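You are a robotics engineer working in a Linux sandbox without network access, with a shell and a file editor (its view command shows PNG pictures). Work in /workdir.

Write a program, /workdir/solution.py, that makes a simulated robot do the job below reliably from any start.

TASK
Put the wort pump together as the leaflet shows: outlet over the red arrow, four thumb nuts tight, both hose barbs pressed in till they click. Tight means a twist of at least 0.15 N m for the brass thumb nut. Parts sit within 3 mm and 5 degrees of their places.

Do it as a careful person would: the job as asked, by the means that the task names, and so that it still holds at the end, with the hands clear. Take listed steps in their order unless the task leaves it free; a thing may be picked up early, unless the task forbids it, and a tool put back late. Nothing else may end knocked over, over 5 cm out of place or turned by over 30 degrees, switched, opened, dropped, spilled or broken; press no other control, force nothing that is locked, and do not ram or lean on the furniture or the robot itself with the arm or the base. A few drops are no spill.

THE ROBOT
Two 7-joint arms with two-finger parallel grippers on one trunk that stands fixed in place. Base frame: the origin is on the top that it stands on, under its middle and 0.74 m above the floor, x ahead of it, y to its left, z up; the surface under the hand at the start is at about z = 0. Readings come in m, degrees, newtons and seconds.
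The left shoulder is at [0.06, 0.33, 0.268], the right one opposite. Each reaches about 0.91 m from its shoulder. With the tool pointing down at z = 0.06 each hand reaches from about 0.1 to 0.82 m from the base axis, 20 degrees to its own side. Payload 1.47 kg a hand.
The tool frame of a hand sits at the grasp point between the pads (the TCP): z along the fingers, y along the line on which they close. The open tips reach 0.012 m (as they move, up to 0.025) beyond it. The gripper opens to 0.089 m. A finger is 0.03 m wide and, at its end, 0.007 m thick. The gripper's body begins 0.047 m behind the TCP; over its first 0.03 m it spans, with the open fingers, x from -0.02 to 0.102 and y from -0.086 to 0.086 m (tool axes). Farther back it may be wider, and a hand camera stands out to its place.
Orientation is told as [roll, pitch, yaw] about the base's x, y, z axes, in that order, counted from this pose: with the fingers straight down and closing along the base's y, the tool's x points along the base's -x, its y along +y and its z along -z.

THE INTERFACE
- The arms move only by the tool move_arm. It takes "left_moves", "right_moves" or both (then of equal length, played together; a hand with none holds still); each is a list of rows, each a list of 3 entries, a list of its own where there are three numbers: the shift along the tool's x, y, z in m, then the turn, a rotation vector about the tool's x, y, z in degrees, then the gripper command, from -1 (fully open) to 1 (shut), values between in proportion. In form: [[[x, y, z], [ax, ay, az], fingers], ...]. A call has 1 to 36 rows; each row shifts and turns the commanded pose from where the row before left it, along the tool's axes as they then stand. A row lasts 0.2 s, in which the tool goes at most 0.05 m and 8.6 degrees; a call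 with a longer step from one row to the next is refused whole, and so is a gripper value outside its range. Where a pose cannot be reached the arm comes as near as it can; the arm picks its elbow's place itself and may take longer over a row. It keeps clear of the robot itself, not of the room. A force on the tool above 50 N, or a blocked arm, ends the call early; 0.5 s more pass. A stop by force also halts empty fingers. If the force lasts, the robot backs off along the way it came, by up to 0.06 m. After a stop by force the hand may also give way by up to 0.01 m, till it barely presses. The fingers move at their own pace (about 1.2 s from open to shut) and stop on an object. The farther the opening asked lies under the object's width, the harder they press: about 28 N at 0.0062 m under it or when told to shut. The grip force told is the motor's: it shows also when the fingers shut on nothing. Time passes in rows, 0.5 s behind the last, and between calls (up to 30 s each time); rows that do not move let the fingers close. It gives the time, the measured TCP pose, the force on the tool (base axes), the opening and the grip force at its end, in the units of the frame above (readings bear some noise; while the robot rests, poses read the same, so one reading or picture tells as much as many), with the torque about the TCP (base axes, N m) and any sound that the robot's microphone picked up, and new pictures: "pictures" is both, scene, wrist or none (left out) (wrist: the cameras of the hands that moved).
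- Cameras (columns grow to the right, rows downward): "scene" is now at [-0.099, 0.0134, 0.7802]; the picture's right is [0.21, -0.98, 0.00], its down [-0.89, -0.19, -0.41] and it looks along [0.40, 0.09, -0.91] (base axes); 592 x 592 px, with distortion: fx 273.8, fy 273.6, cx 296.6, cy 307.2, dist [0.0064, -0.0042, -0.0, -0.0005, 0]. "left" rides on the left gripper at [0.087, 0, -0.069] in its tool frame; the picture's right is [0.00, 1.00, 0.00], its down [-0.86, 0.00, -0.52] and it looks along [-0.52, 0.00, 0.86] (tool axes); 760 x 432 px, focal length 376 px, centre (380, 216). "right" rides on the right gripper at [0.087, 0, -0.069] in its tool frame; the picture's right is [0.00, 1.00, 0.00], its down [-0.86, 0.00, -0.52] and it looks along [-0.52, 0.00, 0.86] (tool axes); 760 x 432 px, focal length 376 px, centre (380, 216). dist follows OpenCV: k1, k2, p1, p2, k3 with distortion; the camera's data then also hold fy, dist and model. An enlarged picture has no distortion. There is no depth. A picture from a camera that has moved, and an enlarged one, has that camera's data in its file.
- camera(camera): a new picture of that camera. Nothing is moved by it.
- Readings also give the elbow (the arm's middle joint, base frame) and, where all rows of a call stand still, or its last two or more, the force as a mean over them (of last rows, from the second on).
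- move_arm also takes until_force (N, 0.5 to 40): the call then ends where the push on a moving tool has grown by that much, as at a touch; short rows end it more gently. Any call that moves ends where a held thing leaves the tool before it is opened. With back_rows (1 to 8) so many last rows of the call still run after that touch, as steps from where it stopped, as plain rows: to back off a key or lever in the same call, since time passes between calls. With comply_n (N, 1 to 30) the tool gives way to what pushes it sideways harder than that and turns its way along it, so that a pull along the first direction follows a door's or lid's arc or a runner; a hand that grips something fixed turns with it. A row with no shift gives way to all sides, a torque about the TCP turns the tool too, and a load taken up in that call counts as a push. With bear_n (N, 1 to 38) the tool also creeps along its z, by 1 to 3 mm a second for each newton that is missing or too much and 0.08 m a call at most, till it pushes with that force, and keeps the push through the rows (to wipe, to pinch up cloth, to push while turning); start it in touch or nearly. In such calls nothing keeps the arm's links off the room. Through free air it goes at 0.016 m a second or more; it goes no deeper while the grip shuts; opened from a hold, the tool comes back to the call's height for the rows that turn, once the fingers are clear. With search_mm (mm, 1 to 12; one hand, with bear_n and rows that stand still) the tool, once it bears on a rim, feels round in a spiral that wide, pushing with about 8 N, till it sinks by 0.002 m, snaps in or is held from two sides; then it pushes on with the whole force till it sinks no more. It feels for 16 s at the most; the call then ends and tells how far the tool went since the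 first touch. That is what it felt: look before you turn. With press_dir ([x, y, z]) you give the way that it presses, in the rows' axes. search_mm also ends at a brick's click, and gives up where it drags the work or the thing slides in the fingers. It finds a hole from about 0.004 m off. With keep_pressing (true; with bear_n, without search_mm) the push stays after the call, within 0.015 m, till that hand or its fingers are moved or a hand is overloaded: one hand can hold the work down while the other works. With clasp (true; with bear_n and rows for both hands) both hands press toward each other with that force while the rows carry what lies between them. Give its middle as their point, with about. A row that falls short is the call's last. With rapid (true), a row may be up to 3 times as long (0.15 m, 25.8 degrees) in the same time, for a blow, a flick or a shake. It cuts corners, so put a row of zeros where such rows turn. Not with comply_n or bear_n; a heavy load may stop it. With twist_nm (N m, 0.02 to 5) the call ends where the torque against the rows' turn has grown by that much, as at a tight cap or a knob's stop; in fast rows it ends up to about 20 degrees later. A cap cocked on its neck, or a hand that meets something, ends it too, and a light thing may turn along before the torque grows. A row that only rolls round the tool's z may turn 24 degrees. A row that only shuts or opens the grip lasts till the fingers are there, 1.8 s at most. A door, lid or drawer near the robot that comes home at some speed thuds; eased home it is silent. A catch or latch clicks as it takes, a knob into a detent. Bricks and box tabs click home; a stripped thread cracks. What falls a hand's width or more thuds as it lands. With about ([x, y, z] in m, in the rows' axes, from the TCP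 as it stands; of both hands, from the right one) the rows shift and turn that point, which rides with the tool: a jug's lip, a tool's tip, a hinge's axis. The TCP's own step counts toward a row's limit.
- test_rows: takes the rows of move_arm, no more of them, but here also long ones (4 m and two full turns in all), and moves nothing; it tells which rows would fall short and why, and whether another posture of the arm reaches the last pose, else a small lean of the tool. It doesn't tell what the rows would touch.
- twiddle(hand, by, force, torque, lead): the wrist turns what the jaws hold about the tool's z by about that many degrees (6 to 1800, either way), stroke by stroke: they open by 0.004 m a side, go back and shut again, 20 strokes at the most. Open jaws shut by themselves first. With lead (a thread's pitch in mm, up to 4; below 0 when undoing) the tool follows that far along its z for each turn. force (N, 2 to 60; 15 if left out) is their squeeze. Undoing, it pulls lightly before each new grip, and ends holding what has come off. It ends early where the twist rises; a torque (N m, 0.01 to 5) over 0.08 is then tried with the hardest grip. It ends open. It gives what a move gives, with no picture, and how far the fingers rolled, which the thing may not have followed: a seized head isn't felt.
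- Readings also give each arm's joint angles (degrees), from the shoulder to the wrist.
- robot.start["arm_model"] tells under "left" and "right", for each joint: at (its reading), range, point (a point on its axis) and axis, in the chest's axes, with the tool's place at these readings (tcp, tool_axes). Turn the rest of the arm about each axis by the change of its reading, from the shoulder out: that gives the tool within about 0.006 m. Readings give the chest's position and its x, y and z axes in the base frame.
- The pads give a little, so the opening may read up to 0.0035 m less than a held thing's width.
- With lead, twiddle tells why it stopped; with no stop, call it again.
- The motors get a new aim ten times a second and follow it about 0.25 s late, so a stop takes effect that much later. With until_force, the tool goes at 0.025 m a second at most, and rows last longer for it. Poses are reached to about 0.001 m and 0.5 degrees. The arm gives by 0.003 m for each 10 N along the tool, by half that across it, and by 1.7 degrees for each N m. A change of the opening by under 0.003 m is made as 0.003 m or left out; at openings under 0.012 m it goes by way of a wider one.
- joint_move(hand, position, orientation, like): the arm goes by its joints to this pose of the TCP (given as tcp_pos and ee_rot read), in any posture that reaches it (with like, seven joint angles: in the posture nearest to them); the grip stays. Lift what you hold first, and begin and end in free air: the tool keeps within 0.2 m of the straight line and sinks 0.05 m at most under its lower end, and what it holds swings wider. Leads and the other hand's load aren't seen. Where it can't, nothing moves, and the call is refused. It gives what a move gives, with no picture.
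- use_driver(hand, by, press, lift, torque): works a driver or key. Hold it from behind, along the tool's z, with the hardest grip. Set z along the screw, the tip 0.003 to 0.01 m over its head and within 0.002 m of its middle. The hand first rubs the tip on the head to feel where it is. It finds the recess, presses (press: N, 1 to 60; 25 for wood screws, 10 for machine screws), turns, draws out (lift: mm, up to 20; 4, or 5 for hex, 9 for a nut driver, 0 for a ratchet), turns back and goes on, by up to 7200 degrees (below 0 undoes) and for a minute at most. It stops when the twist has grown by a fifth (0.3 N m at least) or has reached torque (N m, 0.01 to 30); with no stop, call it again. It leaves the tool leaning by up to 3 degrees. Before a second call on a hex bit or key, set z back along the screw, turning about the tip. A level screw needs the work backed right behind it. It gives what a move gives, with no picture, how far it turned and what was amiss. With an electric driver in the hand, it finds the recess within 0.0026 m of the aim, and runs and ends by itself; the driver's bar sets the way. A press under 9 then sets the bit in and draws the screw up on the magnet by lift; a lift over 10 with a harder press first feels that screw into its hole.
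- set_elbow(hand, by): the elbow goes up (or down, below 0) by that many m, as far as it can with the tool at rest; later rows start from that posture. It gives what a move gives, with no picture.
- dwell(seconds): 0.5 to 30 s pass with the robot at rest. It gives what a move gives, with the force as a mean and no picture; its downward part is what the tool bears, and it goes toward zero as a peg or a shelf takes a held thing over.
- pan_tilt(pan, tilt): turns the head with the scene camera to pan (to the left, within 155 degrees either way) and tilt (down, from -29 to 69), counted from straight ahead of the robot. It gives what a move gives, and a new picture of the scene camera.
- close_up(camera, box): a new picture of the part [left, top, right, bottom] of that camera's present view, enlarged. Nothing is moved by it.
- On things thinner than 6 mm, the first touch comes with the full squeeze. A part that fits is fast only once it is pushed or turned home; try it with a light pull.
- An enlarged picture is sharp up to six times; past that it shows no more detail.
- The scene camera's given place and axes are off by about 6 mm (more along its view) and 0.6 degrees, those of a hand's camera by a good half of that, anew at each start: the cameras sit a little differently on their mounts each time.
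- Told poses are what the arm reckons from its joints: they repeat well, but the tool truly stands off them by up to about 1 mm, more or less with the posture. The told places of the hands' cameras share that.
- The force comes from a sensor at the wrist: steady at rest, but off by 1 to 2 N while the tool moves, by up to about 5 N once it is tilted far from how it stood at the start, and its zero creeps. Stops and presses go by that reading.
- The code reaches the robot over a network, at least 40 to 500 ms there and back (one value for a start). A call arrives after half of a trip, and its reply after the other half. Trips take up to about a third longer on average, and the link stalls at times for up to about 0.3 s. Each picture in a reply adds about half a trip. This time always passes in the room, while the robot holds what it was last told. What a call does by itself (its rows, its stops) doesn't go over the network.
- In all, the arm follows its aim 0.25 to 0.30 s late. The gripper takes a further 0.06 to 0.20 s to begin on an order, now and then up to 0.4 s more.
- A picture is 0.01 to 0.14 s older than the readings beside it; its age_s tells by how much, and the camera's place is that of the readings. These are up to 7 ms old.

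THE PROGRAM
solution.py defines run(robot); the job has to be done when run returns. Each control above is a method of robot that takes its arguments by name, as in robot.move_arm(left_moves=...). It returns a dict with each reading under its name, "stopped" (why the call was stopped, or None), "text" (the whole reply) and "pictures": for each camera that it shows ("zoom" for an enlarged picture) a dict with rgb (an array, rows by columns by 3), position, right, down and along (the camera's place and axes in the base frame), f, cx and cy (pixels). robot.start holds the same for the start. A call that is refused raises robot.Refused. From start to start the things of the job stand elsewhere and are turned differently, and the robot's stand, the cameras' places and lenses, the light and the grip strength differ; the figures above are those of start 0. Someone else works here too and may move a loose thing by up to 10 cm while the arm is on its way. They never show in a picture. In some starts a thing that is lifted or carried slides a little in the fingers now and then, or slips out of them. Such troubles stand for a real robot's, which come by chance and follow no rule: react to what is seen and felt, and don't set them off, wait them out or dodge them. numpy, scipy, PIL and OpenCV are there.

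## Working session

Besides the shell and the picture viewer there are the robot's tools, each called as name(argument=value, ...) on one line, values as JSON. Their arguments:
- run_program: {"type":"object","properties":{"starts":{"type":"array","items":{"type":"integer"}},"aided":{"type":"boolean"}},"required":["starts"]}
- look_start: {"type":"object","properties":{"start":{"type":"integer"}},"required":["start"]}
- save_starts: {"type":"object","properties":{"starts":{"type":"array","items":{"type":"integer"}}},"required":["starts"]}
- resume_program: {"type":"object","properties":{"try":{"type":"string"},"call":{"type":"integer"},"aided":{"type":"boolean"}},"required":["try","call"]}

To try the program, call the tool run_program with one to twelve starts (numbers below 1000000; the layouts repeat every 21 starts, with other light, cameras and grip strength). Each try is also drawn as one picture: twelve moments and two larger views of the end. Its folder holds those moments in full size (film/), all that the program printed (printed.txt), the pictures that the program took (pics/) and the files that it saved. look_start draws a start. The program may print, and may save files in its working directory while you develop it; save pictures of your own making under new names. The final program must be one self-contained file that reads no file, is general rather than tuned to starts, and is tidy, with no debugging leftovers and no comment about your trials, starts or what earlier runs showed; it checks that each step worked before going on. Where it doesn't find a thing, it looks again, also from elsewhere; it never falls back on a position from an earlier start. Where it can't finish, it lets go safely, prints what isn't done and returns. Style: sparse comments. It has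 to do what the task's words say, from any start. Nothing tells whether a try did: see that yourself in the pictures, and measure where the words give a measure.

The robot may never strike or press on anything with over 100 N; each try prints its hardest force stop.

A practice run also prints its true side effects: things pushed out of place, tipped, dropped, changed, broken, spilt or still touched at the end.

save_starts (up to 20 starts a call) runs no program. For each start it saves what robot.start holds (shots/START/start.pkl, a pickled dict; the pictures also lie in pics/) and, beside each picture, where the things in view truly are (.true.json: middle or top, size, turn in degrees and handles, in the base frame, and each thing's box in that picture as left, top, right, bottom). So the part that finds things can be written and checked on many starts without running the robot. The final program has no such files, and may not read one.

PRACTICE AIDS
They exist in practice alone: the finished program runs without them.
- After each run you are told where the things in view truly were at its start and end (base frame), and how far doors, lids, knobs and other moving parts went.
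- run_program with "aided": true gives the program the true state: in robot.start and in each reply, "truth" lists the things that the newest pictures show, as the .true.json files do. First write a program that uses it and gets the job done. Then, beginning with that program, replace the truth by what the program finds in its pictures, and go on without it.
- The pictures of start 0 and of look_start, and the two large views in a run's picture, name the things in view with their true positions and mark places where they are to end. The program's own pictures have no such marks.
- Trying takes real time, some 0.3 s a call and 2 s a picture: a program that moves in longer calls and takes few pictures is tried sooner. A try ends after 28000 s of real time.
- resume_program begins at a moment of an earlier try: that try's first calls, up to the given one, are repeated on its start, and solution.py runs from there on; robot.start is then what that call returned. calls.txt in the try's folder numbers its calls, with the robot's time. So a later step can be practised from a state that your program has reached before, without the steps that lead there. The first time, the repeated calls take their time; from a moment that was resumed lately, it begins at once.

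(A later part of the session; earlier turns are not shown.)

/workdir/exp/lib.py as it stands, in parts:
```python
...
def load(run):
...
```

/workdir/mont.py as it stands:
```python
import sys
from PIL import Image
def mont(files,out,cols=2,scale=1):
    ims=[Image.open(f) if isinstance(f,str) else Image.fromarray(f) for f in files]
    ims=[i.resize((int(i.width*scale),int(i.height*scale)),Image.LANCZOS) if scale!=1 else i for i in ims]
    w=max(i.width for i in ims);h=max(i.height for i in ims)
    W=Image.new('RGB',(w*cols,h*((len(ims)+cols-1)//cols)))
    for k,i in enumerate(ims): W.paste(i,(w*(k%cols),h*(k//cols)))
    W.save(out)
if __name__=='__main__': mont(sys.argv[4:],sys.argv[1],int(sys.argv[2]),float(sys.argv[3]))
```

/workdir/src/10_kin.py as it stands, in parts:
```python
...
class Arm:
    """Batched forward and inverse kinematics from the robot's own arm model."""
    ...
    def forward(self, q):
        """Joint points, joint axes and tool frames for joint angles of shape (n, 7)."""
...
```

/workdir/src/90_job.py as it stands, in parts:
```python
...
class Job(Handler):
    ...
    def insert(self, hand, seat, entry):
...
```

```bash
cd /workdir; cat src/70_plan.py src/80_handle.py src/90_job.py
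```

```text
# ---------------------------------------------------------------- choosing a grasp

# kind: width where it is gripped, height of the finger tips on it, how far above its seat it may be let go
GRIPS = {
    "housing": (0.058, 0.030, 0.0),
    "shaft": (0.008, 0.037, 0.004),
    "washer": (0.022, 0.001, 0.04),
    "impeller": (0.040, 0.010, 0.03),
    "seal": (0.058, 0.0012, 0.003),
    "sleeve": (0.014, 0.004, 0.018),
    "cover": (0.024, 0.011, 0.0),
    "nut": (0.0224, 0.005, 0.0),
    "red barb": (0.022, 0.0135, 0.007),
    "blue barb": (0.022, 0.0135, 0.007),
}
PAD = 0.015
PICK_BACK, SEAT_RISE = 0.05, 0.075
PICK_PLAY, SEAT_PLAY = 0.010, 0.005


@dataclass
class Hold:
    """How a part sits in the jaws: its frame in the tool's."""
    T: np.ndarray
    width: float
    cost: float = 0.0

    @property
    def lean(self):
        return float(np.degrees(np.arccos(np.clip(-self.T[2, 2], -1, 1))))


@dataclass
class Way:
    """A way for a hand to come down on a part, or with one."""
    hand: Hand
    hold: Hold
    tool: np.ndarray
    postures: np.ndarray
    merit: float
    drop: float = 0.0


def tool_over(yaw, lean, width, beside, height):
    """A tool frame whose pads have their lowest corner at this height and this far beside the z axis."""
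    R, side = tool_axes(yaw, lean), 1 if lean >= 0 else -1
    return frame(R, yawed(yaw) @ (side * beside, 0, height) - R @ (-side * PAD, 0, tip_reach(width)))


def upright_holds(part):
    width, tips, _ = GRIPS[part.kind]
    yaws = {"housing": (0, 15, -15, 180, 165, 195), "cover": (0, 22, 45, 68)}.get(part.kind, (0,))
    for lean in (0, 12, -12, 25, 40, 55, 70):
        beside = max(PAD - 0.0004 * abs(lean), 0.004) * np.cos(np.radians(lean))
        for yaw in yaws:
            tool = tool_over(yaw, lean, width, beside, max(tips, 0.0018 - part.T[2, 3]))
            yield Hold(inverse(tool), width, 0.012 * abs(lean))


def lying_holds(part):
    """Holds across a part that lies on its side, and from end to end."""
    width, tips, _ = GRIPS[part.kind]
    radius, length = LOOKS[part.kind][4], part.shape.height
    rest = frame(ON_SIDE, radius * UP)
    for yaw, lean, cost in [(0, a, 0.008 * abs(a - 55)) for a in (55, 45, 65, 30, 15, 0, -12)] + [
            (180, a, 0.46 + 0.02 * abs(a)) for a in (0, -12, 15, 30, 50)]:
        slope = np.radians(abs(lean) + 0.01)
        gentle = min(2 * PAD * np.cos(slope), (radius - 0.002) / np.tan(slope))
        toward_foot = gentle if (yaw == 0) == (lean >= 0) else (radius - 0.002) * np.tan(slope)
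        for slide in (0, 0.004, -0.01):
            tool = shifted(tool_over(yaw, lean, width, 0, 0.002), (tips + slide + toward_foot, 0, 0))
            yield Hold(inverse(tool) @ rest, width, cost + 30 * abs(slide))
    for yaw, lean in [(y, a) for y in (90, -90) for a in (0, -12, 15, 30, 50)] if length > 0.03 else []:
        tool = shifted(tool_over(yaw, lean, length, PAD - 0.00028 * abs(lean), 0.002), (length / 2, 0, 0))
        yield Hold(inverse(tool) @ rest, length, 0.8)


def holds_on(part):
    return list(upright_holds(part) if part.upright else lying_holds(part))


def lift_for(part):
    """How far a part has to rise to come free."""
    return 0.03 if part.kind == "shaft" and part.upright else 0.018


def spins(kind, T):
    """Frames in which a part looks and rests just as in this one."""
    if T[2, 2] > 0.9:
        return [T @ frame(yawed(a)) for a in range(0, 360, SHAPES[kind].symmetry or 15)]
    return [T] + [T @ frame(turn((1, 0, 0), 180), UP * SHAPES[kind].height)] * (kind in ("sleeve", "shaft"))


class Planner(World):
    def ways_to_take(self, hand, part, hold):
        """Ways to take the part with this hold, the best first."""
        tools = [T @ inverse(hold.T) for T in spins(part.kind, part.T)]
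        balls = hand_balls(hold.width + PICK_PLAY, hold.width)
        merits, postures = self.reach(hand, tools, balls, lift_for(part), PICK_BACK, part)
        return [Way(hand, hold, tools[k], postures[k], merits[k] - hold.cost)
                for k in np.argsort(-merits) if np.isfinite(merits[k])]

    def ways_to_put(self, hand, kind, hold, place, drop=0.0):
        """Ways to bring a part with this hold to a place, or as near above it as the fingers can go."""
        balls = hand_balls(hold.width + SEAT_PLAY, hold.width)
        tools = np.array([T @ inverse(hold.T) for T in spins(kind, place)])
        drops, solids = np.zeros(len(tools)), self.solids() + [TABLE]
        while drops.max() < drop - 1e-6:
            tight = gap_to_solids(placed_balls(tools, balls), balls[:, 3], solids) < 0.0008
            if not tight.any():
                break
            tools[tight, 2, 3] += 0.001
            drops += 0.001 * tight
        merits, postures = self.reach(hand, tools, balls, SEAT_RISE - drops.min())
        merits -= 25 * (drops - drops.min())
        return [Way(hand, hold, tools[k], postures[k], merits[k], drops[k])
                for k in np.argsort(-merits) if np.isfinite(merits[k])]

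    def ways_to_seat(self, hand, kind, hold, seat):
        if hold.width != GRIPS[kind][0] or hold.lean > (4 if kind == "nut" else 95):
            return []
        return self.ways_to_put(hand, kind, hold, self.motor.T @ seat, GRIPS[kind][2])

    def direct_plan(self, part, seat, known):
        """The best way to take a part so that the same hand can seat it; known keeps the ways to seat it."""
        best = None
        for hold in sorted(holds_on(part), key=lambda hold: hold.cost):
            for hand in self.hands if best is None or best.merit < 1.7 - hold.cost else []:
                key = hand.name, hold.T.round(4).tobytes()
                ways = self.ways_to_take(hand, part, hold) if known.get(key, True) else []
                if ways and key not in known:
                    known[key] = self.ways_to_seat(hand, part.kind, hold, seat)
                if ways and known[key]:
                    ways[0].merit += known[key][0].merit - 0.15 * (not hand.calibrated)
                    best = ways[0] if best is None or ways[0].merit > best.merit else best
        return best

    def free_spots(self, part):
        """Places on the bench with room for the part, well apart, the handiest for both arms first."""
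        spots = self.spots[~self.unseen] * (1, 1, 0)
        room = gap_to_solids(spots[:, None] + 0.01 * UP, np.zeros(1), self.solids())
        reaches = np.array([np.linalg.norm(spots - hand.arm.base, axis=1) for hand in self.hands])
        inner = np.abs(apply(inverse(self.bench), spots)[:, :2] + (BENCH[0] / 2, 0)) < np.array(BENCH) / 2 - 0.08
        merit = (3 * np.minimum(room, 0.08) - np.abs(reaches - 0.45).max(0)
                 - 0.5 * np.linalg.norm(spots - self.motor.T[:3, 3], axis=1))
        chosen = []
        for k in np.argsort(-merit):
            if (len(chosen) < 12 and inner[k].all() and room[k] > 1.8 * part.shape.radius + 0.02
                    and all(np.linalg.norm(spots[k] - spot) > 0.07 for spot in chosen)):
                chosen.append(spots[k])
        return chosen

    def layovers(self, part, spot):
        """Frames in which the part can be set down on a spot."""
        if part.kind == "shaft" or "barb" in part.kind:
            R, z, yaws = ON_SIDE, LOOKS[part.kind][4], 360
        else:
            R, z, yaws = np.eye(3), 0, part.shape.symmetry
        middle = R @ (0, 0, part.shape.height / 2) * (1, 1, 0)
        return [frame(yawed(yaw) @ R, spot + z * UP - yawed(yaw) @ middle) for yaw in range(0, max(yaws, 1), 45)]

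    def relay_plan(self, part, seat, known):
        """A way to take a part, and a place to set it down from which it can be seated."""
        takes, best = [], None
        for hand in self.hands:
            ways = [way for hold in holds_on(part) for way in self.ways_to_take(hand, part, hold)[:1]]
            takes += sorted(ways, key=lambda way: -way.merit)[:3]
        for tried, spot in enumerate(self.free_spots(part) if takes else []):
            for place in self.layovers(part, spot):
                puts = [(way.merit + put.merit, way) for way in takes
                        for put in self.ways_to_put(way.hand, part.kind, way.hold, place, 0.006)[:1]]
                onward = self.direct_plan(Part(part.kind, place), seat, known) if puts else None
                if onward:
                    merit, way = max(puts, key=lambda put: put[0])
                    if best is None or merit + onward.merit > best[0]:
                        best = merit + onward.merit, way, place
            if best and tried:
                break
        return best and best[1:]


# ---------------------------------------------------------------- taking and placing

def nearest_turn(kind, place, hold, tool):
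    """The tool frame nearest to this one that puts the held part in its place."""
    now = inverse(place) @ tool @ hold.T
    yaw = np.degrees(np.arctan2(now[1, 0] - now[0, 1], now[0, 0] + now[1, 1]))
    symmetry = SHAPES[kind].symmetry
    yaw = symmetry * round(yaw / symmetry) if symmetry else yaw
    return place @ frame(yawed(yaw)) @ inverse(hold.T)


class Handler(Planner):
    def measure(self, hand, part):
        """Find a loose part closely, in an enlarged picture."""
        shape = part.shape
        view = self.look(hand, part.middle, 1.3 * max(2.9 * shape.radius, shape.height) + 0.016)
        view = view.behind(s for other in self.parts if other is not part for s in other.solids())
        match, T = align(view, shape, part.T, 0.007)
        share, T = fit(view, shape, T, yaw_spread(shape, T), reach=0.002)
        dbg("measure", part.kind, round(match, 2), round(share, 2), T[:3, 3].round(4), round(heading(T[:3, 0]), 1))
        keep(view, shape, T, "measure")
        if share < 0.4:
            part.score *= 0.5
            raise Setback(f"the {part.kind} does not look as it should")
        part.T = T

    def take(self, part, way):
        hand, hold = way.hand, way.hold
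        self.travel(hand, way.postures[0], way.postures[1:])
        self.note(self.look(hand), hand)
        if part not in self.parts:
            raise Setback(f"the {part.kind} is no longer there")
        self.line(hand, opening=hold.width + PICK_PLAY)
        self.measure(hand, part)
        ways = [w for w in self.ways_to_take(hand, part, hold) if angle_between(w.tool, way.tool) < 20
                and np.linalg.norm(w.tool[:3, 3] - way.tool[:3, 3]) < 0.03]
        if not ways:
            raise Setback(f"the {part.kind} lies otherwise than it seemed")
        tool = min(ways, key=lambda w: angle_between(w.tool, way.tool)).tool
        above = shifted(tool, lift_for(part) * UP)
        self.line(hand, above @ frame(p=(0, 0, -0.6 * PICK_BACK)))
        try:
            self.glide(hand, above, 0.005, steer=False)
            self.glide(hand, tool, 0.004)
            self.settle(hand, tool)
            self.line(hand, opening=hold.width - 0.002 if part.kind == "seal" else 0)
            if not self.holds(hand, hold.width):
                self.line(hand, opening=hold.width + PICK_PLAY)
                raise Setback(f"the jaws did not close on the {part.kind}")
            self.parts.remove(part)
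            offset = (inverse(self.pose(hand)) @ tool)[:3, 3] * (1, 0, 1)
            hand.load, hand.hold = part, Hold(shifted(hold.T, offset), hold.width)
        finally:
            self.line(hand, above, step=0.008)
            self.line(hand, above @ frame(p=(0, 0, -PICK_BACK)), step=0.02)
        self.check_load(hand)

    def glide(self, hand, goal, step, steer=True):
        """A move in which nothing should be touched."""
        reply = (self.steer if steer else self.line)(hand, goal, step=step, until_force=7)
        if reply["stopped"] or np.linalg.norm(self.pose(hand)[:3, 3] - goal[:3, 3]) > 0.004:
            raise Setback(f"the {hand.name} hand did not get where it should: {reply['stopped']}")

    def settle(self, hand, goal, point=(0, 0, 0.02)):
        """Correct the pose until a point of the tool is where the goal has it."""
        for _ in range(2):
            if np.linalg.norm(apply(self.pose(hand), point) - apply(goal, point)) > 0.00025:
                self.steer(hand, goal)

    def holds(self, hand, width):
        return width - 0.0048 < self.width(hand) < width + 0.002

    def check_load(self, hand):
        if not self.holds(hand, hand.hold.width):
            raise self.lose_load(hand)

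    def lose_load(self, hand):
        kind, hand.load, hand.hold = hand.load.kind, None, None
        self.mishaps = True
        self.hint = self.pose(hand)[:3, 3] * (1, 1, 0)
        self.unseen |= np.linalg.norm(self.spots - self.hint, axis=1) < 0.25
        return Setback(f"the {kind} has left the {hand.name} hand")

    def measure_load(self, hand):
        """Find how the part sits in the jaws."""
        shape, tool = hand.load.shape, self.pose(hand)
        T = tool @ hand.hold.T
        span = 1.25 * max(2.9 * shape.radius, shape.height) + 0.014
        view = self.look(hand, apply(T, (0, 0, shape.height / 2)), span)
        spread = (0.001, 0.0005, 0.001, 0.4, 2.5, 1.5)
        match, start = align(view, shape, T, 0.006, tool[:3, 0])
        share, T = fit(view, shape, T if np.linalg.norm(start - T) < 0.0015 else start, spread, tool[:3, :3], 0.002)
        hold = inverse(tool) @ T
        dbg("in hand", hand.load.kind, round(match, 2), round(share, 2), "shift", ((hold - hand.hold.T)[:3, 3] * 1000).round(2),
            "turn", Rotation.from_matrix(hold[:3, :3] @ hand.hold.T[:3, :3].T).as_rotvec(degrees=True).round(2))
        keep(view, shape, T, "load")
        if share < 0.35:
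            raise Setback(f"the {hand.load.kind} does not show in the jaws as it should")
        hand.hold = Hold(hold, hand.hold.width)

    def sight_pump(self, hand):
        """Find the pump closely, as this hand reckons places in its present posture."""
        view = self.look(hand, apply(self.motor.T, (0, 0, 0.1)), 0.15)
        if hand.load:
            view = view.behind(Part(hand.load.kind, self.pose(hand) @ hand.hold.T).solids(0.002))
        T = self.match_pump(view, 0.012)
        dbg("pump", (T[:3, 3] * 1000).round(2), Rotation.from_matrix(T[:3, :3]).as_euler("xyz", degrees=True).round(2))
        keep(view, Stack(self.fitted), T, "pump")
        self.move_motor(T)
        return view

    def let_go(self, hand, place):
        """Open the jaws a little and rise clear of the part."""
        part, width = hand.load, hand.hold.width
        part.T, part.score, hand.load, hand.hold = place, 1.0, None, None
        self.line(hand, opening=width + SEAT_PLAY)
        self.line(hand, shifted(hand.aim, 0.04 * UP), step=0.01)
        self.line(hand, shifted(hand.aim, 0.03 * UP))
        self.parts.append(part)
        return part

    def set_down(self, hand, place):
        kind = hand.load.kind
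        ways = self.ways_to_put(hand, kind, hand.hold, place, 0.008)
        if not ways:
            raise Setback(f"no way to set the {kind} down")
        self.travel(hand, ways[0].postures[0], ways[0].postures[1:])
        self.check_load(hand)
        self.line(hand, shifted(ways[0].tool, 0.02 * UP))
        self.steer(hand, shifted(ways[0].tool, -0.0005 * UP), step=0.0025, until_force=4)
        self.let_go(hand, place)


# ---------------------------------------------------------------- the job

def seat_at(x, y, z):
    return frame(p=np.array([x, y, z]) / 1000)


# The leaflet's steps: the part, its seat on the motor, and how far above the seat it meets what guides it.
STEPS = [
    ("housing", seat_at(0, 0, 66), 0.043),
    ("shaft", seat_at(0, 0, 68), 0.014),
    ("washer", seat_at(0, 0, 77), 0.048),
    ("impeller", seat_at(0, 0, 82), 0.043),
    ("washer", seat_at(0, 0, 105), 0.020),
    ("seal", seat_at(0, 0, 106), 0.006),
    *(("sleeve", seat_at(x, y, 94), 0.037) for x, y in STUDS_MM),
    ("cover", seat_at(0, 0, 112), 0.019),
    *(("nut", seat_at(x, y, 120), 0.011) for x, y in STUDS_MM),
    ("blue barb", seat_at(0, 0, 128), 0.012),
    ("red barb", seat_at(62, 0, 104), 0.012),
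]


class Job(Handler):
    def fetch(self, kind, seat):
        """Get a part of this kind into a hand that can seat it."""
        for _ in range(4):
            if not self.loose(kind):
                self.search(kind, self.hint)
            self.hint, known = None, {}
            wanted = COUNTS[kind] - sum(part.kind == kind for part in self.fitted)
            parts = self.loose(kind)[:wanted]
            plans = [(way, part, None) for part in parts for way in [self.direct_plan(part, seat, known)] if way]
            if not plans:
                plans = [(plan[0], parts[0], plan[1]) for plan in [self.relay_plan(parts[0], seat, known)] if plan]
            if not plans:
                raise Setback(f"no way to take the {kind}")
            way, part, layover = max(plans, key=lambda plan: plan[0].merit)
            dbg("plan", kind, way.hand.name, "lean", round(way.hold.lean), "merit", round(way.merit, 2), layover is not None)
            if not way.hand.calibrated:
                self.calibrate(way.hand)
                continue
            self.take(part, way)
            if layover is None:
                return way.hand
            self.set_down(way.hand, layover)
        raise Setback(f"the {kind} could not be brought to the pump")

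    def insert(self, hand, seat, entry):
        kind = hand.load.kind
        ways = self.ways_to_seat(hand, kind, hand.hold, seat)
        if not ways:
            raise Setback(f"no way to seat the {kind} as it is held")
        way = ways[0]
        self.travel(hand, way.postures[0], way.postures[1:])
        self.check_load(hand)
        self.measure_load(hand)
        view = self.sight_pump(hand)
        place = self.motor.T @ seat
        if kind in ("washer", "impeller"):
            place = self.over_shaft(hand, place)
        tool = nearest_turn(kind, place, hand.hold, self.pose(hand))
        mouth = shifted(tool, (entry + 0.003) * UP)
        self.glide(hand, mouth, 0.005)
        self.settle(hand, mouth, hand.hold.T[:3, 3])
        reply = self.steer(hand, shifted(tool, (way.drop - 0.001) * UP), step=0.002, until_force=5)
        left = self.pose(hand)[2, 3] - tool[2, 3]
        dbg("inserted", kind, "left", round(left * 1000, 2), "drop", way.drop, reply["stopped"])
        keep(self.look(hand, place[:3, 3] + 0.02 * UP, 0.12), hand.load.shape, self.pose(hand) @ hand.hold.T, "down")
        return left - way.drop

    def over_shaft(self, hand, place):
        shaft = next(part for part in self.fitted if part.kind == "shaft")
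        view = self.look(hand, apply(shaft.T, (0, 0, 0.04)), 0.04)
        view = view.behind(s for part in self.fitted if part is not shaft for s in part.solids())
        view = view.behind(Part(hand.load.kind, self.pose(hand) @ hand.hold.T).solids(0.001))
        match, T = align(view, shaft.shape, shaft.T, 0.004)
        share, T = fit(view, shaft.shape, T, (0.002, 0.002, 0, 0, 0, 0), reach=0.0008)
        dbg("shaft", round(match, 2), round(share, 2), ((T - shaft.T)[:3, 3] * 1000).round(2))
        keep(view, shaft.shape, T, "shaft")
        return shifted(place, apply(T, (0, 0, 0.048)) * (1, 1, 0) - place[:3, 3] * (1, 1, 0))

    def step(self, kind, seat, entry):
        hand = self.fetch(kind, seat)
        self.insert(hand, seat, entry)
        part = self.let_go(hand, self.motor.T @ seat)
        part.seat = seat
        merits, postures, _ = self.viewpoints(hand, part.middle, 0.17, (15, 30))
        self.travel(hand, postures[np.argmax(merits)])
        keep(self.look(hand, part.middle, 0.09), part.shape, part.T, "after")
```

```bash
cd /workdir; cat build.py exp/dev.py exp/e5.py exp/lib.py; cat runs/008_start2/out.txt | cut -c1-260; ls runs/008_start2 runs/008_start2/ov
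```

```text
"""python build.py EXP LAST [state.pkl] -> development solution.py"""
import sys,glob,pickle,zlib,base64,re
src=''.join(open(f).read() for f in sorted(glob.glob('/workdir/src/[1-9]*.py')))
state=None
if len(sys.argv)>3:
    f=sys.argv[3]; call=int(re.search(r'call(\d+)',f).group(1)); state=base64.b64encode(zlib.compress(pickle.dumps((pickle.load(open(f,'rb')),call)))).decode(); print('resume at call',call)
out=src+open('/workdir/exp/dev.py').read()+f'\nLAST={sys.argv[2]}\nSTATE={state!r}\n'+open(f'/workdir/exp/{sys.argv[1]}.py').read()
compile(out,'solution.py','exec'); open('/workdir/solution.py','w').write(out)

import pickle as _pk, time as _tm, traceback as _tb
_LOG=[]; _OUT=open('out.txt','w'); _T0=_tm.time()
def dbg(*a): print(*a,file=_OUT,flush=True)
_call=Rig.call
def _logged(self,control,**kw):
    try: r=_call(self,control,**kw)
    except self.robot.Refused as e:
        dbg('   REFUSED',control,e); raise
    e=dict(control=control,kw=kw,text=r['text'],truth=r.get('truth'),state={k:v for k,v in self.state.items() if k not in('pictures','text','truth','arm_model')},mounts={h.name:h.mount.copy() for h in self.hands})
    if r.get('pictures'): e['pics']={k:{a:b for a,b in p.items() if a!='rgb'} for k,p in r['pictures'].items()}
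    _LOG.append(e)
    h=kw.get('hand') or ('left' if 'left_moves' in kw else 'right' if 'right_moves' in kw else None); s=self.state
    extra=' / '.join(l for l in r['text'].split('\n') if not l.startswith(('left_','right_','chest','head pan','clock','stops so far')))
    opts={k:v for k,v in kw.items() if not k.endswith('_moves') and k not in('hand','position','orientation','like')}
    if h and control!='test_rows': dbg(f'   {len(_LOG)} {control[:5]} {h[0]} t{s["clock"]}',s[h+'_tcp_pos'],s[h+'_ee_rot'],'F',s[h+'_wrist_force'],'w',s[h+'_width'],s[h+'_finger_force'],opts or '',extra[:260])
    else: dbg(f'   {len(_LOG)} {control}',opts or '',extra[:200] if control=='test_rows' else '')
    return r
Rig.call=_logged
def _save(robot): _pk.dump(dict(log=_LOG,start={k:v for k,v in robot.start.items() if k!='pictures'}),open('log.pkl','wb')); dbg('real',round(_tm.time()-_T0),'cpu',round(_tm.process_time()))
import os as _os
_os.makedirs('ov',exist_ok=True)
def keep(view,shape,T,tag):
    im=view.rgb.copy()
    for u in view.outline(shape,T)[1]: im[int(round(u[1])),int(round(u[0]))]=(255,0,255)
    cv2.imwrite(f'ov/{len(_LOG):03d}_{tag}.jpg',im[...,::-1],[1,92])
    _LOG[-1].setdefault('fits',[]).append(dict(tag=tag,T=T.copy(),blockers=[(type(b).__name__,dict(b.__dict__)) for b in view.blockers]))
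def tell():
    t=next((e['truth'] for e in _LOG[::-1] if e['truth']),[]); m=[x for x in t if x['name']=='pump motor']
    dbg('TRUTH',[(x['name'].split()[-1],x['centre'],x['foot_top_z'],x['yaw'],x['tilt']) for x in t if x['foot_top_z'][1]>0.06])
def snapshot(g,i):
    def enc(p): return dict(kind=p.kind,T=p.T,score=p.score,seat=p.seat)
    d={k:v for k,v in g.__dict__.items() if k not in('robot','state','hands','parts','motor','board','room')}
    d['parts']=[enc(p) for p in g.parts]; d['room']=[dict(s.__dict__) for s in g.room]; d['step']=i
    d['hands']=[{k:v for k,v in h.__dict__.items() if k not in('arm','load','hold')} for h in g.hands]
    d['start']={k:_START[k] for k in('arm_model','chest position')}
    _pk.dump(d,open(f'state_{i:02d}_call{len(_LOG)+_BASE}.pkl','wb'))
_BASE=0; _START=None
def restore(robot,cls,blob):
    global _BASE,_START
    import base64,zlib
    d,_BASE=_pk.loads(zlib.decompress(base64.b64decode(blob))); _START=d.pop('start')
    g=cls.__new__(cls); g.robot,g.state=robot,robot.start; g.hands=[]
    for hd in d.pop('hands'):
        h=Hand.__new__(Hand); h.__dict__.update(hd); h.arm=Arm(_START['arm_model'][h.name],np.array(_START['chest position'])); h.load=h.hold=None; g.hands.append(h)
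    g.parts=[]
    for e in d.pop('parts'):
        p=Part(e['kind'],e['T']); p.score,p.seat=e['score'],e['seat']; g.parts.append(p)
    g.motor,g.board=[next(p for p in g.parts if p.kind==k) for k in('motor','board')]
    g.room=[]
    for e in d.pop('room'): s=Solid.__new__(Solid); s.__dict__.update(e); g.room.append(s)
    i=d.pop('step'); g.__dict__.update(d); return g,i
def run(robot):
    global _START
    try:
        if STATE: g,first=restore(robot,Job,STATE)
        else:
            _START=robot.start; g=Job(robot); g.survey(); first=0
            dbg([(p.kind,p.middle.round(3).tolist(),round(p.score,2)) for p in g.parts])
            g.calibrate(min(g.hands,key=lambda h:abs(np.linalg.norm(h.arm.base-g.motor.T[:3,3])-0.42)))
        for i,s in list(enumerate(STEPS))[first:LAST]:
            snapshot(g,i); dbg('=== step',i,s[0]); g.step(*s); tell()
        snapshot(g,LAST)
    except Exception: dbg(_tb.format_exc()); print('ERR')
    try: dbg('mounts',[(h.mount[:3,3]*1000).round(2) for h in g.hands])
    except Exception: pass
    _save(robot)
import pickle,time,sys,glob,json,os
sys.path.insert(0,'/workdir')
from mont import mont
from PIL import Image
for _f in sorted(glob.glob('/workdir/src/[1-9]*.py')): exec(compile(open(_f).read(),_f,'exec'))
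NAME={'pump motor':'motor','pump housing':'housing','thrust washer':'washer','impeller':'impeller','housing seal':'seal','pump cover':'cover','stud sleeve':'sleeve','brass thumb nut':'nut','blue hose barb':'blue barb','red hose barb':'red barb','ceramic shaft':'shaft'}
def load(run):
    L=pickle.load(open(f'/workdir/runs/{run}/log.pkl','rb'))
    for i,e in enumerate(L['log']):
        for k,p in e.get('pics',{}).items():
            p['file']=None
    files=sorted(f for f in glob.glob(f'/workdir/runs/{run}/pics/*.png') if not os.path.basename(f).startswith('000'))
    pics=[p for e in L['log'] for p in e.get('pics',{}).values()]
    assert len(pics)==len(files),(len(pics),len(files))
    for p,f in zip(pics,files): p['file']=f
    return L
def pic(e):
    p=dict(list(e['pics'].values())[0]); p['rgb']=np.array(Image.open(p['file']).convert('RGB')); return p
def view_of(e,mount=True):
    h=e['kw'].get('camera'); return View(pic(e),e['mounts'][h] if mount and h in HANDS else np.eye(4))
def truth_frame(t):
    k=NAME.get(t['name']); c=np.array(t['centre'],float); R=yawed(t['yaw'])
    if k is None: return None,None
    if 'barb' in k and t['tilt']>45: R=R@turn((0,1,0),90)
    o=c-R@(0.0145 if k=='housing' else 0,0,SHAPES[k].height/2)
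    return k,frame(R,o)
def draw(im,v,shape,T,col=(255,0,255),blockers=(),s=1):
    for u in v.outline(shape,T)[1]:
        u=(u+0.5)*s-0.5
        if 0<=u[0]<im.shape[1]-1 and 0<=u[1]<im.shape[0]-1: im[int(round(u[1])),int(round(u[0]))]=col

class FR:
    def __init__(s,st):
        s.start=dict(st); s.start.setdefault('pictures',{h:dict(f=376,rgb=np.zeros((432,760,3))) for h in HANDS})
   1 joint l t3.1 [0.2612, 0.3302, 0.4558] [0.1, 0.0, -60.0] F [0.0, 0.0, 0.4] w 0.0887 0.1  
   2 joint r t5.3 [0.2607, -0.33, 0.4551] [-0.2, -0.1, -60.1] F [0.2, 0.0, 0.5] w 0.0887 0.1  
   3 pan_tilt {'pan': 20.52594526277424, 'tilt': 60} 
   4 close_up {'camera': 'scene', 'box': [202, 235, 347, 381]} 
   5 close_up {'camera': 'scene', 'box': [291, 232, 436, 376]} 
   6 close_up {'camera': 'scene', 'box': [157, 149, 295, 286]} 
   7 close_up {'camera': 'scene', 'box': [246, 172, 393, 318]} 
   8 close_up {'camera': 'scene', 'box': [348, 198, 505, 355]} 
   9 close_up {'camera': 'scene', 'box': [80, 223, 246, 389]} 
   10 close_up {'camera': 'scene', 'box': [183, 257, 362, 436]} 
   11 close_up {'camera': 'scene', 'box': [303, 298, 498, 492]} 
[('motor', [0.342, 0.233, 0.066], 0.77), ('board', [0.404, -0.001, 0.014], 0.84), ('sleeve', [0.34, 0.524, 0.009], 0.79), ('sleeve', [0.396, 0.555, 0.009], 0.74), ('housing', [0.371, 0.432, 0.025], 0.7), ('blue barb', [0.497, 0.283, 0.011], 0.57), ('cover', [0
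   12 joint l t25.7 [0.3006, 0.2213, 0.2197] [0.2, 0.0, 15.1] F [0.0, 0.2, 0.0] w 0.0887 0.1  
   13 close_up {'camera': 'left', 'box': [102, 58, 658, 374]} 
   14 joint l t28.8 [0.3522, 0.1916, 0.2196] [0.2, -0.1, 105.0] F [0.0, 0.1, 0.0] w 0.0887 0.1  
   15 close_up {'camera': 'left', 'box': [100, 58, 657, 374]} 
   16 joint l t31.7 [0.3828, 0.2438, 0.2193] [0.1, -0.1, -164.7] F [0.1, -0.1, -0.1] w 0.0887 0.0  
   17 close_up {'camera': 'left', 'box': [101, 58, 658, 374]} 
   18 joint l t35.4 [0.3512, 0.1979, 0.2221] [0.1, 29.9, -74.7] F [-0.4, 0.2, 0.3] w 0.0887 0.0  
   19 close_up {'camera': 'left', 'box': [102, 57, 657, 372]} 
=== step 0 housing
plan housing left lean 0 merit 1.49 False
   20 joint l t39.5 [0.3704, 0.4331, 0.1198] [0.0, -0.1, -104.1] F [0.0, -0.2, -0.1] w 0.0887 0.1  
   21 camera {'camera': 'left'} 
   22 move_ l t43.2 [0.3706, 0.4326, 0.1198] [0.0, -0.1, -104.1] F [-0.1, -0.3, 0.1] w 0.0679 0.1  left joints allow a turn about the tool's z of: [280.0, -160.0]
   23 close_up {'camera': 'left', 'box': [80, 53, 644, 373]} 
measure housing 0.76 0.83 [ 0.3602  0.4222 -0.    ] -104.2
   24 move_ l t44.6 [0.3598, 0.4225, 0.1001] [0.0, 0.0, -104.1] F [0.4, -0.2, 0.1] w 0.0679 0.0  left joints allow a turn about the tool's z of: [280.0, -160.0]
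   25 move_ l t46.6 [0.3601, 0.4229, 0.0696] [0.0, -0.1, -104.1] F [0.2, 0.0, 0.2] w 0.0679 0.1 {'until_force': 7} left joints allow a turn about the tool's z of: [280.0, -120.0]
   26 move_ l t48.3 [0.3607, 0.4216, 0.0515] [0.0, -0.1, -104.1] F [0.6, 0.2, 0.2] w 0.0679 0.1 {'until_force': 7} left joints allow a turn about the tool's z of: [240.0, -120.0]
   27 move_ l t49.3 [0.3605, 0.4228, 0.0514] [0.0, -0.1, -104.5] F [0.2, -0.1, 0.1] w 0.0679 0.0  left joints allow a turn about the tool's z of: [240.0, -120.0]
   28 move_ l t50.3 [0.3599, 0.4211, 0.0512] [-0.3, 0.4, -104.0] F [0.3, -0.2, -0.1] w 0.0679 0.0  left joints allow a turn about the tool's z of: [240.0, -120.0]
   29 move_ l t52.1 [0.36, 0.4212, 0.0513] [-0.3, 0.4, -104.0] F [0.2, -0.2, 0.2] w 0.058 26.9  left joints allow a turn about the tool's z of: [240.0, -120.0]
   30 move_ l t53.5 [0.3599, 0.4226, 0.0697] [0.0, 0.0, -104.1] F [0.0, -0.1, -1.3] w 0.058 27.0  left joints allow a turn about the tool's z of: [280.0, -120.0]
   31 move_ l t54.9 [0.3599, 0.4224, 0.1201] [0.0, 0.0, -104.1] F [0.2, -0.1, -1.3] w 0.058 26.9  left joints allow a turn about the tool's z of: [280.0, -160.0]
Traceback (most recent call last):
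  File "solution.py", line 1761, in run
    snapshot(g,i); dbg('=== step',i,s[0]); g.step(*s); tell()
                                           ~~~~~~^^^^
  File "solution.py", line 1691, in step
    self.insert(hand, seat, entry)
    ~~~~~~~~~~~^^^^^^^^^^^^^^^^^^^
  File "solution.py", line 1661, in insert
    self.travel(hand, way.postures[0], way.postures[1:])
    ~~~~~~~~~~~^^^^^^^^^^^^^^^^^^^^^^^^^^^^^^^^^^^^^^^^^
  File "solution.py", line 986, in travel
    self.make_way(hand, [*np.linspace(self.joints(hand), q, 6)[1:], *then])
    ~~~~~~~~~~~~~^^^^^^^^^^^^^^^^^^^^^^^^^^^^^^^^^^^^^^^^^^^^^^^^^^^^^^^^^^
  File "solution.py", line 1014, in make_way
    centres, radii = self.body(hand, np.array(postures))
                     ~~~~~~~~~^^^^^^^^^^^^^^^^^^^^^^^^^^
  File "solution.py", line 929, in body
    return arm_balls(hand.arm, self.joints(hand)[None] if q is None else q, self.balls(hand))
                                                                            ~~~~~~~~~~^^^^^^
  File "solution.py", line 924, in balls
    middle = apply(hand.hold, (0, 0, shape.height / 2))
  File "solution.py", line 53, in apply
    return np.asarray(points, float) @ T[:3, :3].T + T[:3, 3]
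                                       ~^^^^^^^^
TypeError: 'Hold' object is not subscriptable

mounts [array([ 1.82,  2.09, -4.34]), array([0., 0., 0.])]
real 85 cpu 15
runs/008_start2:
calls.txt
film
film.png
log.pkl
out.txt
ov
pics
printed.txt
solution.py
state_00_call19.pkl

runs/008_start2/ov:
023_measure.jpg
```

```bash
cd /workdir; sed -i 's/middle = apply(hand.hold, (0, 0, shape.height \/ 2))/middle = apply(hand.hold.T, (0, 0, shape.height \/ 2))/' src/50_rig.py; cat runs/008_start2/calls.txt | head -50 | cut -c1-200; python - <<'E'
import sys; sys.path.insert(0,'exp')
from lib import *
L=pickle.load(open('runs/008_start2/log.pkl','rb'))['log']
for i in range(21,31):
    e=L[i]
    if e['control']=='move_arm':
        r=np.array([[*a,*b,c] for a,b,c in e['kw']['left_moves']])
        print(i+1,len(r),(r[:,:3].sum(0)*1000).round(2),r[:,3:6].sum(0).round(2),e['state']['left_tcp_pos'],e['state']['left_ee_rot'],e['state']['left_joint angles'])
print(L[25]['text'])
E
```

```text
1 3.1 s joint_move
2 5.3 s joint_move
3 6.6 s pan_tilt
4 7.9 s close_up
5 9.1 s close_up
6 9.7 s close_up
7 11.7 s close_up
8 13.6 s close_up
9 15.2 s close_up
10 16.8 s close_up
11 18.8 s close_up
12 25.7 s joint_move
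13 25.9 s close_up
14 28.8 s joint_move
15 29.0 s close_up
16 31.7 s joint_move
17 31.9 s close_up
18 35.4 s joint_move
19 35.6 s close_up
20 39.5 s joint_move
21 39.8 s camera
22 43.2 s move_arm
23 43.5 s close_up
24 44.6 s move_arm
25 46.6 s move_arm
26 48.3 s move_arm
27 49.3 s move_arm
28 50.3 s move_arm
29 52.1 s move_arm
30 53.5 s move_arm
31 54.9 s move_arm
22 1 [0. 0. 0.] [0. 0. 0.] [0.3706, 0.4326, 0.1198] [0.0, -0.1, -104.1] [-18.5, -17.9, 0.2, 154.6, 0.2, 43.3, 57.5]
24 1 [-12.45  -7.76  20.  ] [ 0.  -0.   0.1] [0.3598, 0.4225, 0.1001] [0.0, 0.0, -104.1] [-17.9, -17.6, 0.8, 158.4, 0.5, 39.2, 58.4]
25 6 [ 0.  0. 30.] [0. 0. 0.] [0.3601, 0.4229, 0.0696] [0.0, -0.1, -104.1] [-18.0, -11.9, 0.9, 159.9, 0.4, 32.1, 58.4]
26 5 [-0.63  0.31 18.06] [0.   0.1  0.12] [0.3607, 0.4216, 0.0515] [0.0, -0.1, -104.1] [-17.9, -8.2, 1.0, 160.4, 0.4, 27.8, 58.7]
27 1 [ 0.49 -0.59 -0.04] [0.   0.1  0.12] [0.3605, 0.4228, 0.0514] [0.0, -0.1, -104.5] [-17.9, -8.1, 0.8, 160.4, 0.4, 27.7, 58.0]
28 1 [-0.62 -0.1  -0.14] [ 0.    0.1  -0.28] [0.3599, 0.4211, 0.0512] [-0.3, 0.4, -104.0] [-18.1, -8.2, 1.4, 160.6, -0.6, 27.7, 59.8]
29 1 [0. 0. 0.] [0. 0. 0.] [0.36, 0.4212, 0.0513] [-0.3, 0.4, -104.0] [-18.1, -8.2, 1.4, 160.5, -0.5, 27.8, 59.7]
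30 3 [  0.8    0.38 -17.89] [-0.   -0.3   0.04] [0.3599, 0.4226, 0.0697] [0.0, 0.0, -104.1] [-17.9, -12.0, 0.9, 159.9, 0.4, 32.1, 58.5]
31 3 [  0.   0. -50.] [0. 0. 0.] [0.3599, 0.4224, 0.1201] [0.0, 0.0, -104.1] [-17.9, -20.9, 0.8, 157.0, 0.5, 43.8, 58.4]
clock: 48.3
left_tcp_pos: [0.3607, 0.4216, 0.0515]
left_ee_rot: [0.0, -0.1, -104.1]
left_wrist_force: [0.6, 0.2, 0.2]
left_wrist_torque: [-0.02, 0.07, 0.03]
left_width: 0.0679
left_finger_force: 0.1
left_joint angles: [-17.9, -8.2, 1.0, 160.4, 0.4, 27.8, 58.7]
left_elbow: [0.0701, 0.3322, 0.566]
right_tcp_pos: [0.2613, -0.3296, 0.4553]
right_ee_rot: [-0.2, -0.1, -60.0]
right_wrist_force: [0.3, 0.0, 0.6]
right_wrist_torque: [0.0, 0.04, 0.0]
right_width: 0.0887
right_finger_force: 0.0
right_joint angles: [-0.2, -44.9, 0.3, 115.0, 0.0, 110.1, -120.0]
right_elbow: [-0.1101, -0.329, 0.513]
left joints allow a turn about the tool's z of: [240.0, -120.0]
chest position: [0.0, 0.0, 0.2681]
chest axes: [[1.0, 0.0, 0.0], [0.0, 1.0, 0.0], [0.0, 0.0, 1.0]]
head pan, tilt: [20.5, 60.0]
```

```bash
cd /workdir; python - <<'E'
import sys; sys.path.insert(0,'exp')
from lib import *
L=pickle.load(open('runs/008_start2/log.pkl','rb'))
print(L['start']['arm_model']['left']['range'])
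a=Arm(L['start']['arm_model']['left'],np.array(L['start']['chest position']))
for i in range(21,31):
    e=L['log'][i]; q=np.array(e['state']['left_joint angles'])
    T=a.forward(q)[2][0]
    print(i+1,T[:3,3].round(4),e['state']['left_tcp_pos'], e['kw'].get('left_moves',[[0]])[0])
print(a.points,a.axes)
E
```

```text
[[-175.0, 175.0], [-116.0, 118.0], [-175.0, 175.0], [-3.0, 181.0], [-175.0, 175.0], [-95.0, 178.0], [-175.0, 175.0]]
22 [0.3707 0.4326 0.1202] [0.3706, 0.4326, 0.1198] [[0.0, 0.0, 0.0], [0.0, 0.0, 0.0], -0.5227272727272727]
23 [0.3707 0.4326 0.1202] [0.3706, 0.4326, 0.1198] [0]
24 [0.36   0.4224 0.1001] [0.3598, 0.4225, 0.1001] [[-0.012447005308509092, -0.007758943844235032, 0.01999999416429699], [7.055470495633467e-07, -4.483604046991606e-07, 0.10353318701604894], -0.5227272727272727]
25 [0.3598 0.4226 0.0694] [0.3601, 0.4229, 0.0696] [[0.0, 0.0, 0.005000000000000001], [0.0, 0.0, 0.0], -0.5227272727272727]
26 [0.3608 0.4217 0.052 ] [0.3607, 0.4216, 0.0515] [[-0.00012336301596243879, 6.203928205033294e-05, 0.0036126497071962893], [2.0798094922820987e-05, 0.01999999279065289, 0.023832855169879794], -0.5227272727272727]
27 [0.3605 0.4227 0.0516] [0.3605, 0.4228, 0.0514] [[0.0004948118432721416, -0.0005917730525833581, -3.58857632923137e-05], [0.00010399047461409293, 0.09999996395326449, 0.11916427584939944], -0.5227272727272727]
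28 [0.3595 0.4213 0.0511] [0.3599, 0.4211, 0.0512] [[-0.0006180696914142417, -9.954148294352019e-05, -0.00013890868048593377], [0.0011511817498983097, 0.09999689584042284, -0.2808344041442512], -0.5227272727272727]
29 [0.36   0.4214 0.0515] [0.36, 0.4212, 0.0513] [[0.0, 0.0, 0.0], [0.0, 0.0, 0.0], 1.0]
30 [0.3602 0.4222 0.0699] [0.3599, 0.4226, 0.0697] [[0.00027744794363680764, 0.00012767826687444525, -0.005961878782647226], [-0.00022034528315144252, -0.0999995577968877, 0.014169159022632254], 1.0]
31 [0.3603 0.4225 0.1209] [0.3599, 0.4224, 0.1201] [[0.0, 0.0, -0.016666666666666677], [0.0, 0.0, 0.0], 1.0]
[[0.06   0.33   0.2681]
 [0.06   0.33   0.2681]
 [0.0323 0.2607 0.5515]
 [0.0794 0.2819 0.5613]
 [0.3954 0.4296 0.6014]
 [0.3954 0.4296 0.6014]
 [0.4632 0.4645 0.5045]] [[ 0.00000000e+00  0.00000000e+00 -1.00000000e+00]
 [-9.28745426e-01  3.70718132e-01  0.00000000e+00]
 [ 9.44031810e-02  2.36507969e-01 -9.67032585e-01]
 [-4.34813706e-01  8.83627852e-01  1.73605472e-01]
 [-8.84045005e-01 -4.55571660e-01  1.04493500e-01]
 [-4.58100213e-01  8.88900413e-01 -5.00000233e-04]
 [-2.09999511e-03 -4.99998835e-04  9.99997670e-01]]
```

```bash
cd /workdir; python build.py e5 6 runs/008_start2/state_00_call19.pkl
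```

```text
resume at call 19
```

resume_program(try="008_start2", call=19, aided=true)

```text
start 2: the program ran to its end; ended at 94 s after 41 calls; force stops 0; side effects: wp shaft is still touched; picture: runs/009_start2/film.png
truly, at the start (base frame, m): pump motor middle [0.332, 0.225, 0.065], turned -108.0 degrees; pump housing middle [0.356, 0.408, 0.025], turned -104.0 degrees; ceramic shaft middle [0.436, -0.088, 0.028], turned -103.0 degrees; thrust washer middle [0.382, -0.075, 0.039], turned -103.0 degrees; impeller middle [0.17, 0.086, 0.012], turned -36.0 degrees; thrust washer middle [0.329, -0.063, 0.039], turned -103.0 degrees; housing seal middle [0.377, 0.039, 0.039], turned -103.0 degrees; pump cover middle [0.349, 0.664, 0.014], turned 151.0 degrees; stud sleeve middle [0.218, 0.173, 0.009], turned 11.0 degrees; stud sleeve middle [0.382, 0.542, 0.009], turned -33.0 degrees; brass thumb nut middle [0.61, -0.112, 0.008], turned 102.0 degrees; brass thumb nut middle [0.474, 0.163, 0.008], turned 42.0 degrees; brass thumb nut middle [0.312, -0.163, 0.008], turned -137.0 degrees; brass thumb nut middle [0.407, -0.156, 0.008], turned -57.0 degrees; blue hose barb middle [0.486, 0.275, 0.011], turned 162.0 degrees; red hose barb middle [0.448, -0.22, 0.011], turned -122.0 degrees
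truly, at the end (base frame, m): pump motor middle [0.332, 0.225, 0.065], turned -108.0 degrees; pump housing middle [0.327, 0.211, 0.11], turned -108.0 degrees; ceramic shaft middle [0.333, 0.225, 0.167], turned -121.0 degrees; thrust washer middle [0.382, -0.075, 0.039], turned -103.0 degrees; impeller middle [0.17, 0.086, 0.012], turned -36.0 degrees; thrust washer middle [0.329, -0.063, 0.039], turned -103.0 degrees; housing seal middle [0.377, 0.039, 0.039], turned -103.0 degrees; pump cover middle [0.349, 0.664, 0.014], turned 151.0 degrees; stud sleeve middle [0.218, 0.173, 0.009], turned 11.0 degrees; stud sleeve middle [0.328, 0.511, 0.009], turned 171.0 degrees; stud sleeve middle [0.382, 0.542, 0.009], turned -33.0 degrees; stud sleeve middle [0.2, 0.376, 0.009], turned 53.0 degrees; brass thumb nut middle [0.61, -0.112, 0.008], turned 102.0 degrees; brass thumb nut middle [0.474, 0.163, 0.008], turned 42.0 degrees; brass thumb nut middle [0.312, -0.163, 0.008], turned -137.0 degrees; brass thumb nut middle [0.407, -0.156, 0.008], turned -57.0 degrees
ERR
```

```bash
cd /workdir; cut -c1-250 runs/009_start2/out.txt | sed 's/left joints allow.*//; s/right joints allow.*//'; ls runs/009_start2 runs/009_start2/ov
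```

```text
=== step 0 housing
plan housing left lean 0 merit 1.49 False
   1 joint l t39.1 [0.3703, 0.4329, 0.1197] [0.2, 0.0, -104.0] F [0.2, -0.1, 0.1] w 0.0887 0.0  
   2 camera {'camera': 'left'} 
   3 move_ l t42.8 [0.3704, 0.4324, 0.1196] [0.1, 0.1, -104.0] F [0.2, -0.4, 0.0] w 0.0679 0.1  
   4 close_up {'camera': 'left', 'box': [80, 53, 644, 374]} 
measure housing 0.75 0.84 [ 0.3602  0.4223 -0.    ] -104.2
   5 move_ l t44.2 [0.36, 0.4223, 0.0996] [0.1, 0.1, -104.0] F [0.2, 0.1, 0.4] w 0.0679 0.1  
   6 move_ l t46.2 [0.3598, 0.4223, 0.0693] [0.1, 0.1, -104.0] F [0.0, -0.1, 0.2] w 0.0679 0.1 {'until_force': 7} 
   7 move_ l t47.9 [0.3604, 0.4223, 0.0517] [0.1, 0.0, -104.5] F [0.2, 0.1, 0.2] w 0.0679 0.0 {'until_force': 7} 
   8 move_ l t48.9 [0.3603, 0.4223, 0.0516] [-0.3, -0.2, -104.0] F [0.1, 0.2, -0.1] w 0.0679 0.1  
   9 move_ l t51.0 [0.3604, 0.4223, 0.0516] [-0.3, -0.2, -104.0] F [0.1, 0.1, 0.3] w 0.058 27.5  
   10 move_ l t52.4 [0.3606, 0.4224, 0.0695] [-0.2, -0.2, -104.0] F [0.1, -0.1, -1.2] w 0.058 28.0  
   11 move_ l t53.7 [0.3593, 0.4221, 0.1199] [0.1, 0.0, -104.0] F [0.0, 0.0, -1.2] w 0.058 27.5  
   12 joint l t55.5 [0.3409, 0.3324, 0.2878] [-0.2, 0.0, -109.1] F [-0.1, -0.1, -1.1] w 0.058 27.8  
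   13 joint l t56.9 [0.3321, 0.2254, 0.1924] [0.0, 0.1, -108.6] F [0.1, 0.2, -1.2] w 0.058 27.5  
   14 close_up {'camera': 'left', 'box': [0, 0, 760, 432]} 
in hand housing 0.62 0.79 shift [-0.81  0.36  0.76] turn [-0.22  0.44  0.34]
   15 close_up {'camera': 'left', 'box': [113, 43, 641, 344]} 
pump [ 3.3290e+02  2.2509e+02 -3.1000e-01] [ 1.100e-01 -4.000e-02 -1.087e+02]
   16 move_ l t59.7 [0.3329, 0.2269, 0.1637] [0.0, -0.7, -108.5] F [-0.1, 0.1, -0.9] w 0.058 27.6 {'until_force': 7} 
   17 move_ l t60.6 [0.3332, 0.2256, 0.1642] [-0.4, -0.2, -108.6] F [-0.1, 0.1, -0.8] w 0.058 27.6  
   18 move_ l t61.6 [0.333, 0.227, 0.1638] [0.0, -0.6, -108.0] F [-0.1, -0.1, -0.9] w 0.058 27.3  
   19 move_ l t64.4 [0.3333, 0.2264, 0.1496] [0.2, -0.5, -108.1] F [-0.4, -0.2, 0.5] w 0.058 27.8 {'until_force': 5} 
inserted housing left 31.55 drop 0.0 stopped in row 10 (left hand): the force on the tool changed by as much as was asked; the commanded pose now lies on the row's line, as far along as the tool got
   20 close_up {'camera': 'left', 'box': [132, 88, 618, 364]} 
   21 move_ l t65.8 [0.3334, 0.2264, 0.1496] [0.2, -0.5, -108.1] F [-0.1, -0.3, 0.2] w 0.0623 0.0  
   22 move_ l t67.6 [0.3328, 0.2264, 0.1903] [0.2, -0.5, -108.1] F [0.1, 0.0, 0.1] w 0.0623 0.2  
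   23 move_ l t68.7 [0.333, 0.2265, 0.2198] [0.2, -0.5, -108.1] F [0.0, -0.2, 0.2] w 0.0623 0.0  
   24 joint l t70.9 [0.3421, 0.2091, 0.1642] [0.0, 15.1, -60.1] F [-0.3, -0.1, 0.4] w 0.0623 0.0  
   25 close_up {'camera': 'left', 'box': [204, 116, 547, 310]} 
TRUTH [('motor', [0.332, 0.225, 0.065], [0.0, 0.13], -108.0, 0), ('housing', [0.327, 0.211, 0.11], [0.079, 0.141], -108.0, 5)]
=== step 1 shaft
plan shaft left lean 0 merit 1.48 False
   26 joint l t73.6 [0.4414, -0.0839, 0.1457] [-0.1, 0.5, -74.9] F [-0.4, 0.1, -0.2] w 0.0623 0.0  
   27 camera {'camera': 'left'} 
   28 move_ l t76.7 [0.4417, -0.083, 0.1462] [-0.1, 0.2, -74.9] F [0.0, 0.4, 0.0] w 0.018 0.0  
   29 close_up {'camera': 'left', 'box': [243, 107, 489, 247]} 
measure shaft 0.61 0.78 [ 0.4364 -0.0869  0.004 ] 0.0
   30 move_ l t78.0 [0.4366, -0.0872, 0.1262] [-0.1, 0.2, -74.9] F [0.2, 0.4, -0.1] w 0.018 0.1  
   31 move_ l t80.0 [0.4364, -0.0872, 0.0965] [-0.1, 0.2, -74.9] F [0.1, -0.3, 0.5] w 0.018 0.0 {'until_force': 7} 
   32 move_ l t82.3 [0.4363, -0.0872, 0.0654] [-0.1, -0.3, -75.0] F [0.0, 0.0, 0.5] w 0.018 0.1 {'until_force': 7} 
   33 move_ l t83.3 [0.4365, -0.0867, 0.0668] [0.4, 0.3, -74.9] F [-0.2, 0.1, -0.2] w 0.018 0.1  
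   34 move_ l t84.2 [0.4361, -0.0868, 0.0658] [-0.1, -0.3, -75.0] F [-0.1, 0.1, -0.2] w 0.018 0.1  
   35 move_ l t85.6 [0.4362, -0.0869, 0.0659] [0.0, -0.3, -75.0] F [-0.1, 0.1, 0.0] w 0.0081 27.7  
   36 move_ l t87.2 [0.436, -0.0873, 0.0956] [-0.1, 0.2, -75.0] F [-0.3, -0.1, 0.1] w 0.0081 27.4  
   37 move_ l t88.5 [0.4361, -0.0872, 0.1457] [-0.1, 0.2, -75.0] F [-0.1, 0.1, -0.4] w 0.0081 27.8  
   38 joint l t91.0 [0.4324, 0.1212, 0.2579] [0.1, 0.1, -87.1] F [-0.1, -0.1, 0.0] w 0.0081 27.8  
   39 joint l t92.7 [0.3327, 0.2251, 0.2044] [0.3, -0.1, -93.4] F [0.2, -0.1, 0.2] w 0.0081 27.9  
   40 close_up {'camera': 'left', 'box': [201, 163, 549, 361]} 
in hand shaft 0.78 0.85 shift [-0.    0.34 -0.52] turn [-0.29  0.09  0.01]
   41 close_up {'camera': 'left', 'box': [124, 40, 626, 325]} 
Traceback (most recent call last):
  File "solution.py", line 1761, in run
    snapshot(g,i); dbg('=== step',i,s[0]); g.step(*s); tell()
                                           ~~~~~~^^^^
  File "solution.py", line 1691, in step
    self.insert(hand, seat, entry)
    ~~~~~~~~~~~^^^^^^^^^^^^^^^^^^^
  File "solution.py", line 1664, in insert
    view = self.sight_pump(hand)
  File "solution.py", line 1580, in sight_pump
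    T = self.match_pump(view, 0.012)
  File "solution.py", line 1257, in match_pump
    raise Setback("the pump is not where it was")
<run_path>.Setback: the pump is not where it was

mounts [array([ 1.82,  2.09, -4.34]), array([0., 0., 0.])]
real 133 cpu 5
runs/009_start2:
calls.txt
film
film.png
log.pkl
out.txt
ov
pics
printed.txt
solution.py
state_00_call19.pkl
state_01_call44.pkl

runs/009_start2/ov:
004_measure.jpg
014_load.jpg
015_pump.jpg
020_down.jpg
025_after.jpg
029_measure.jpg
040_load.jpg
```

```bash
cd /workdir; python -c "
from mont import mont
import glob
mont(sorted(glob.glob('runs/009_start2/ov/*.jpg'))[:6],'/tmp/m.png',2,1.0)"
```

```text
(no output)
```

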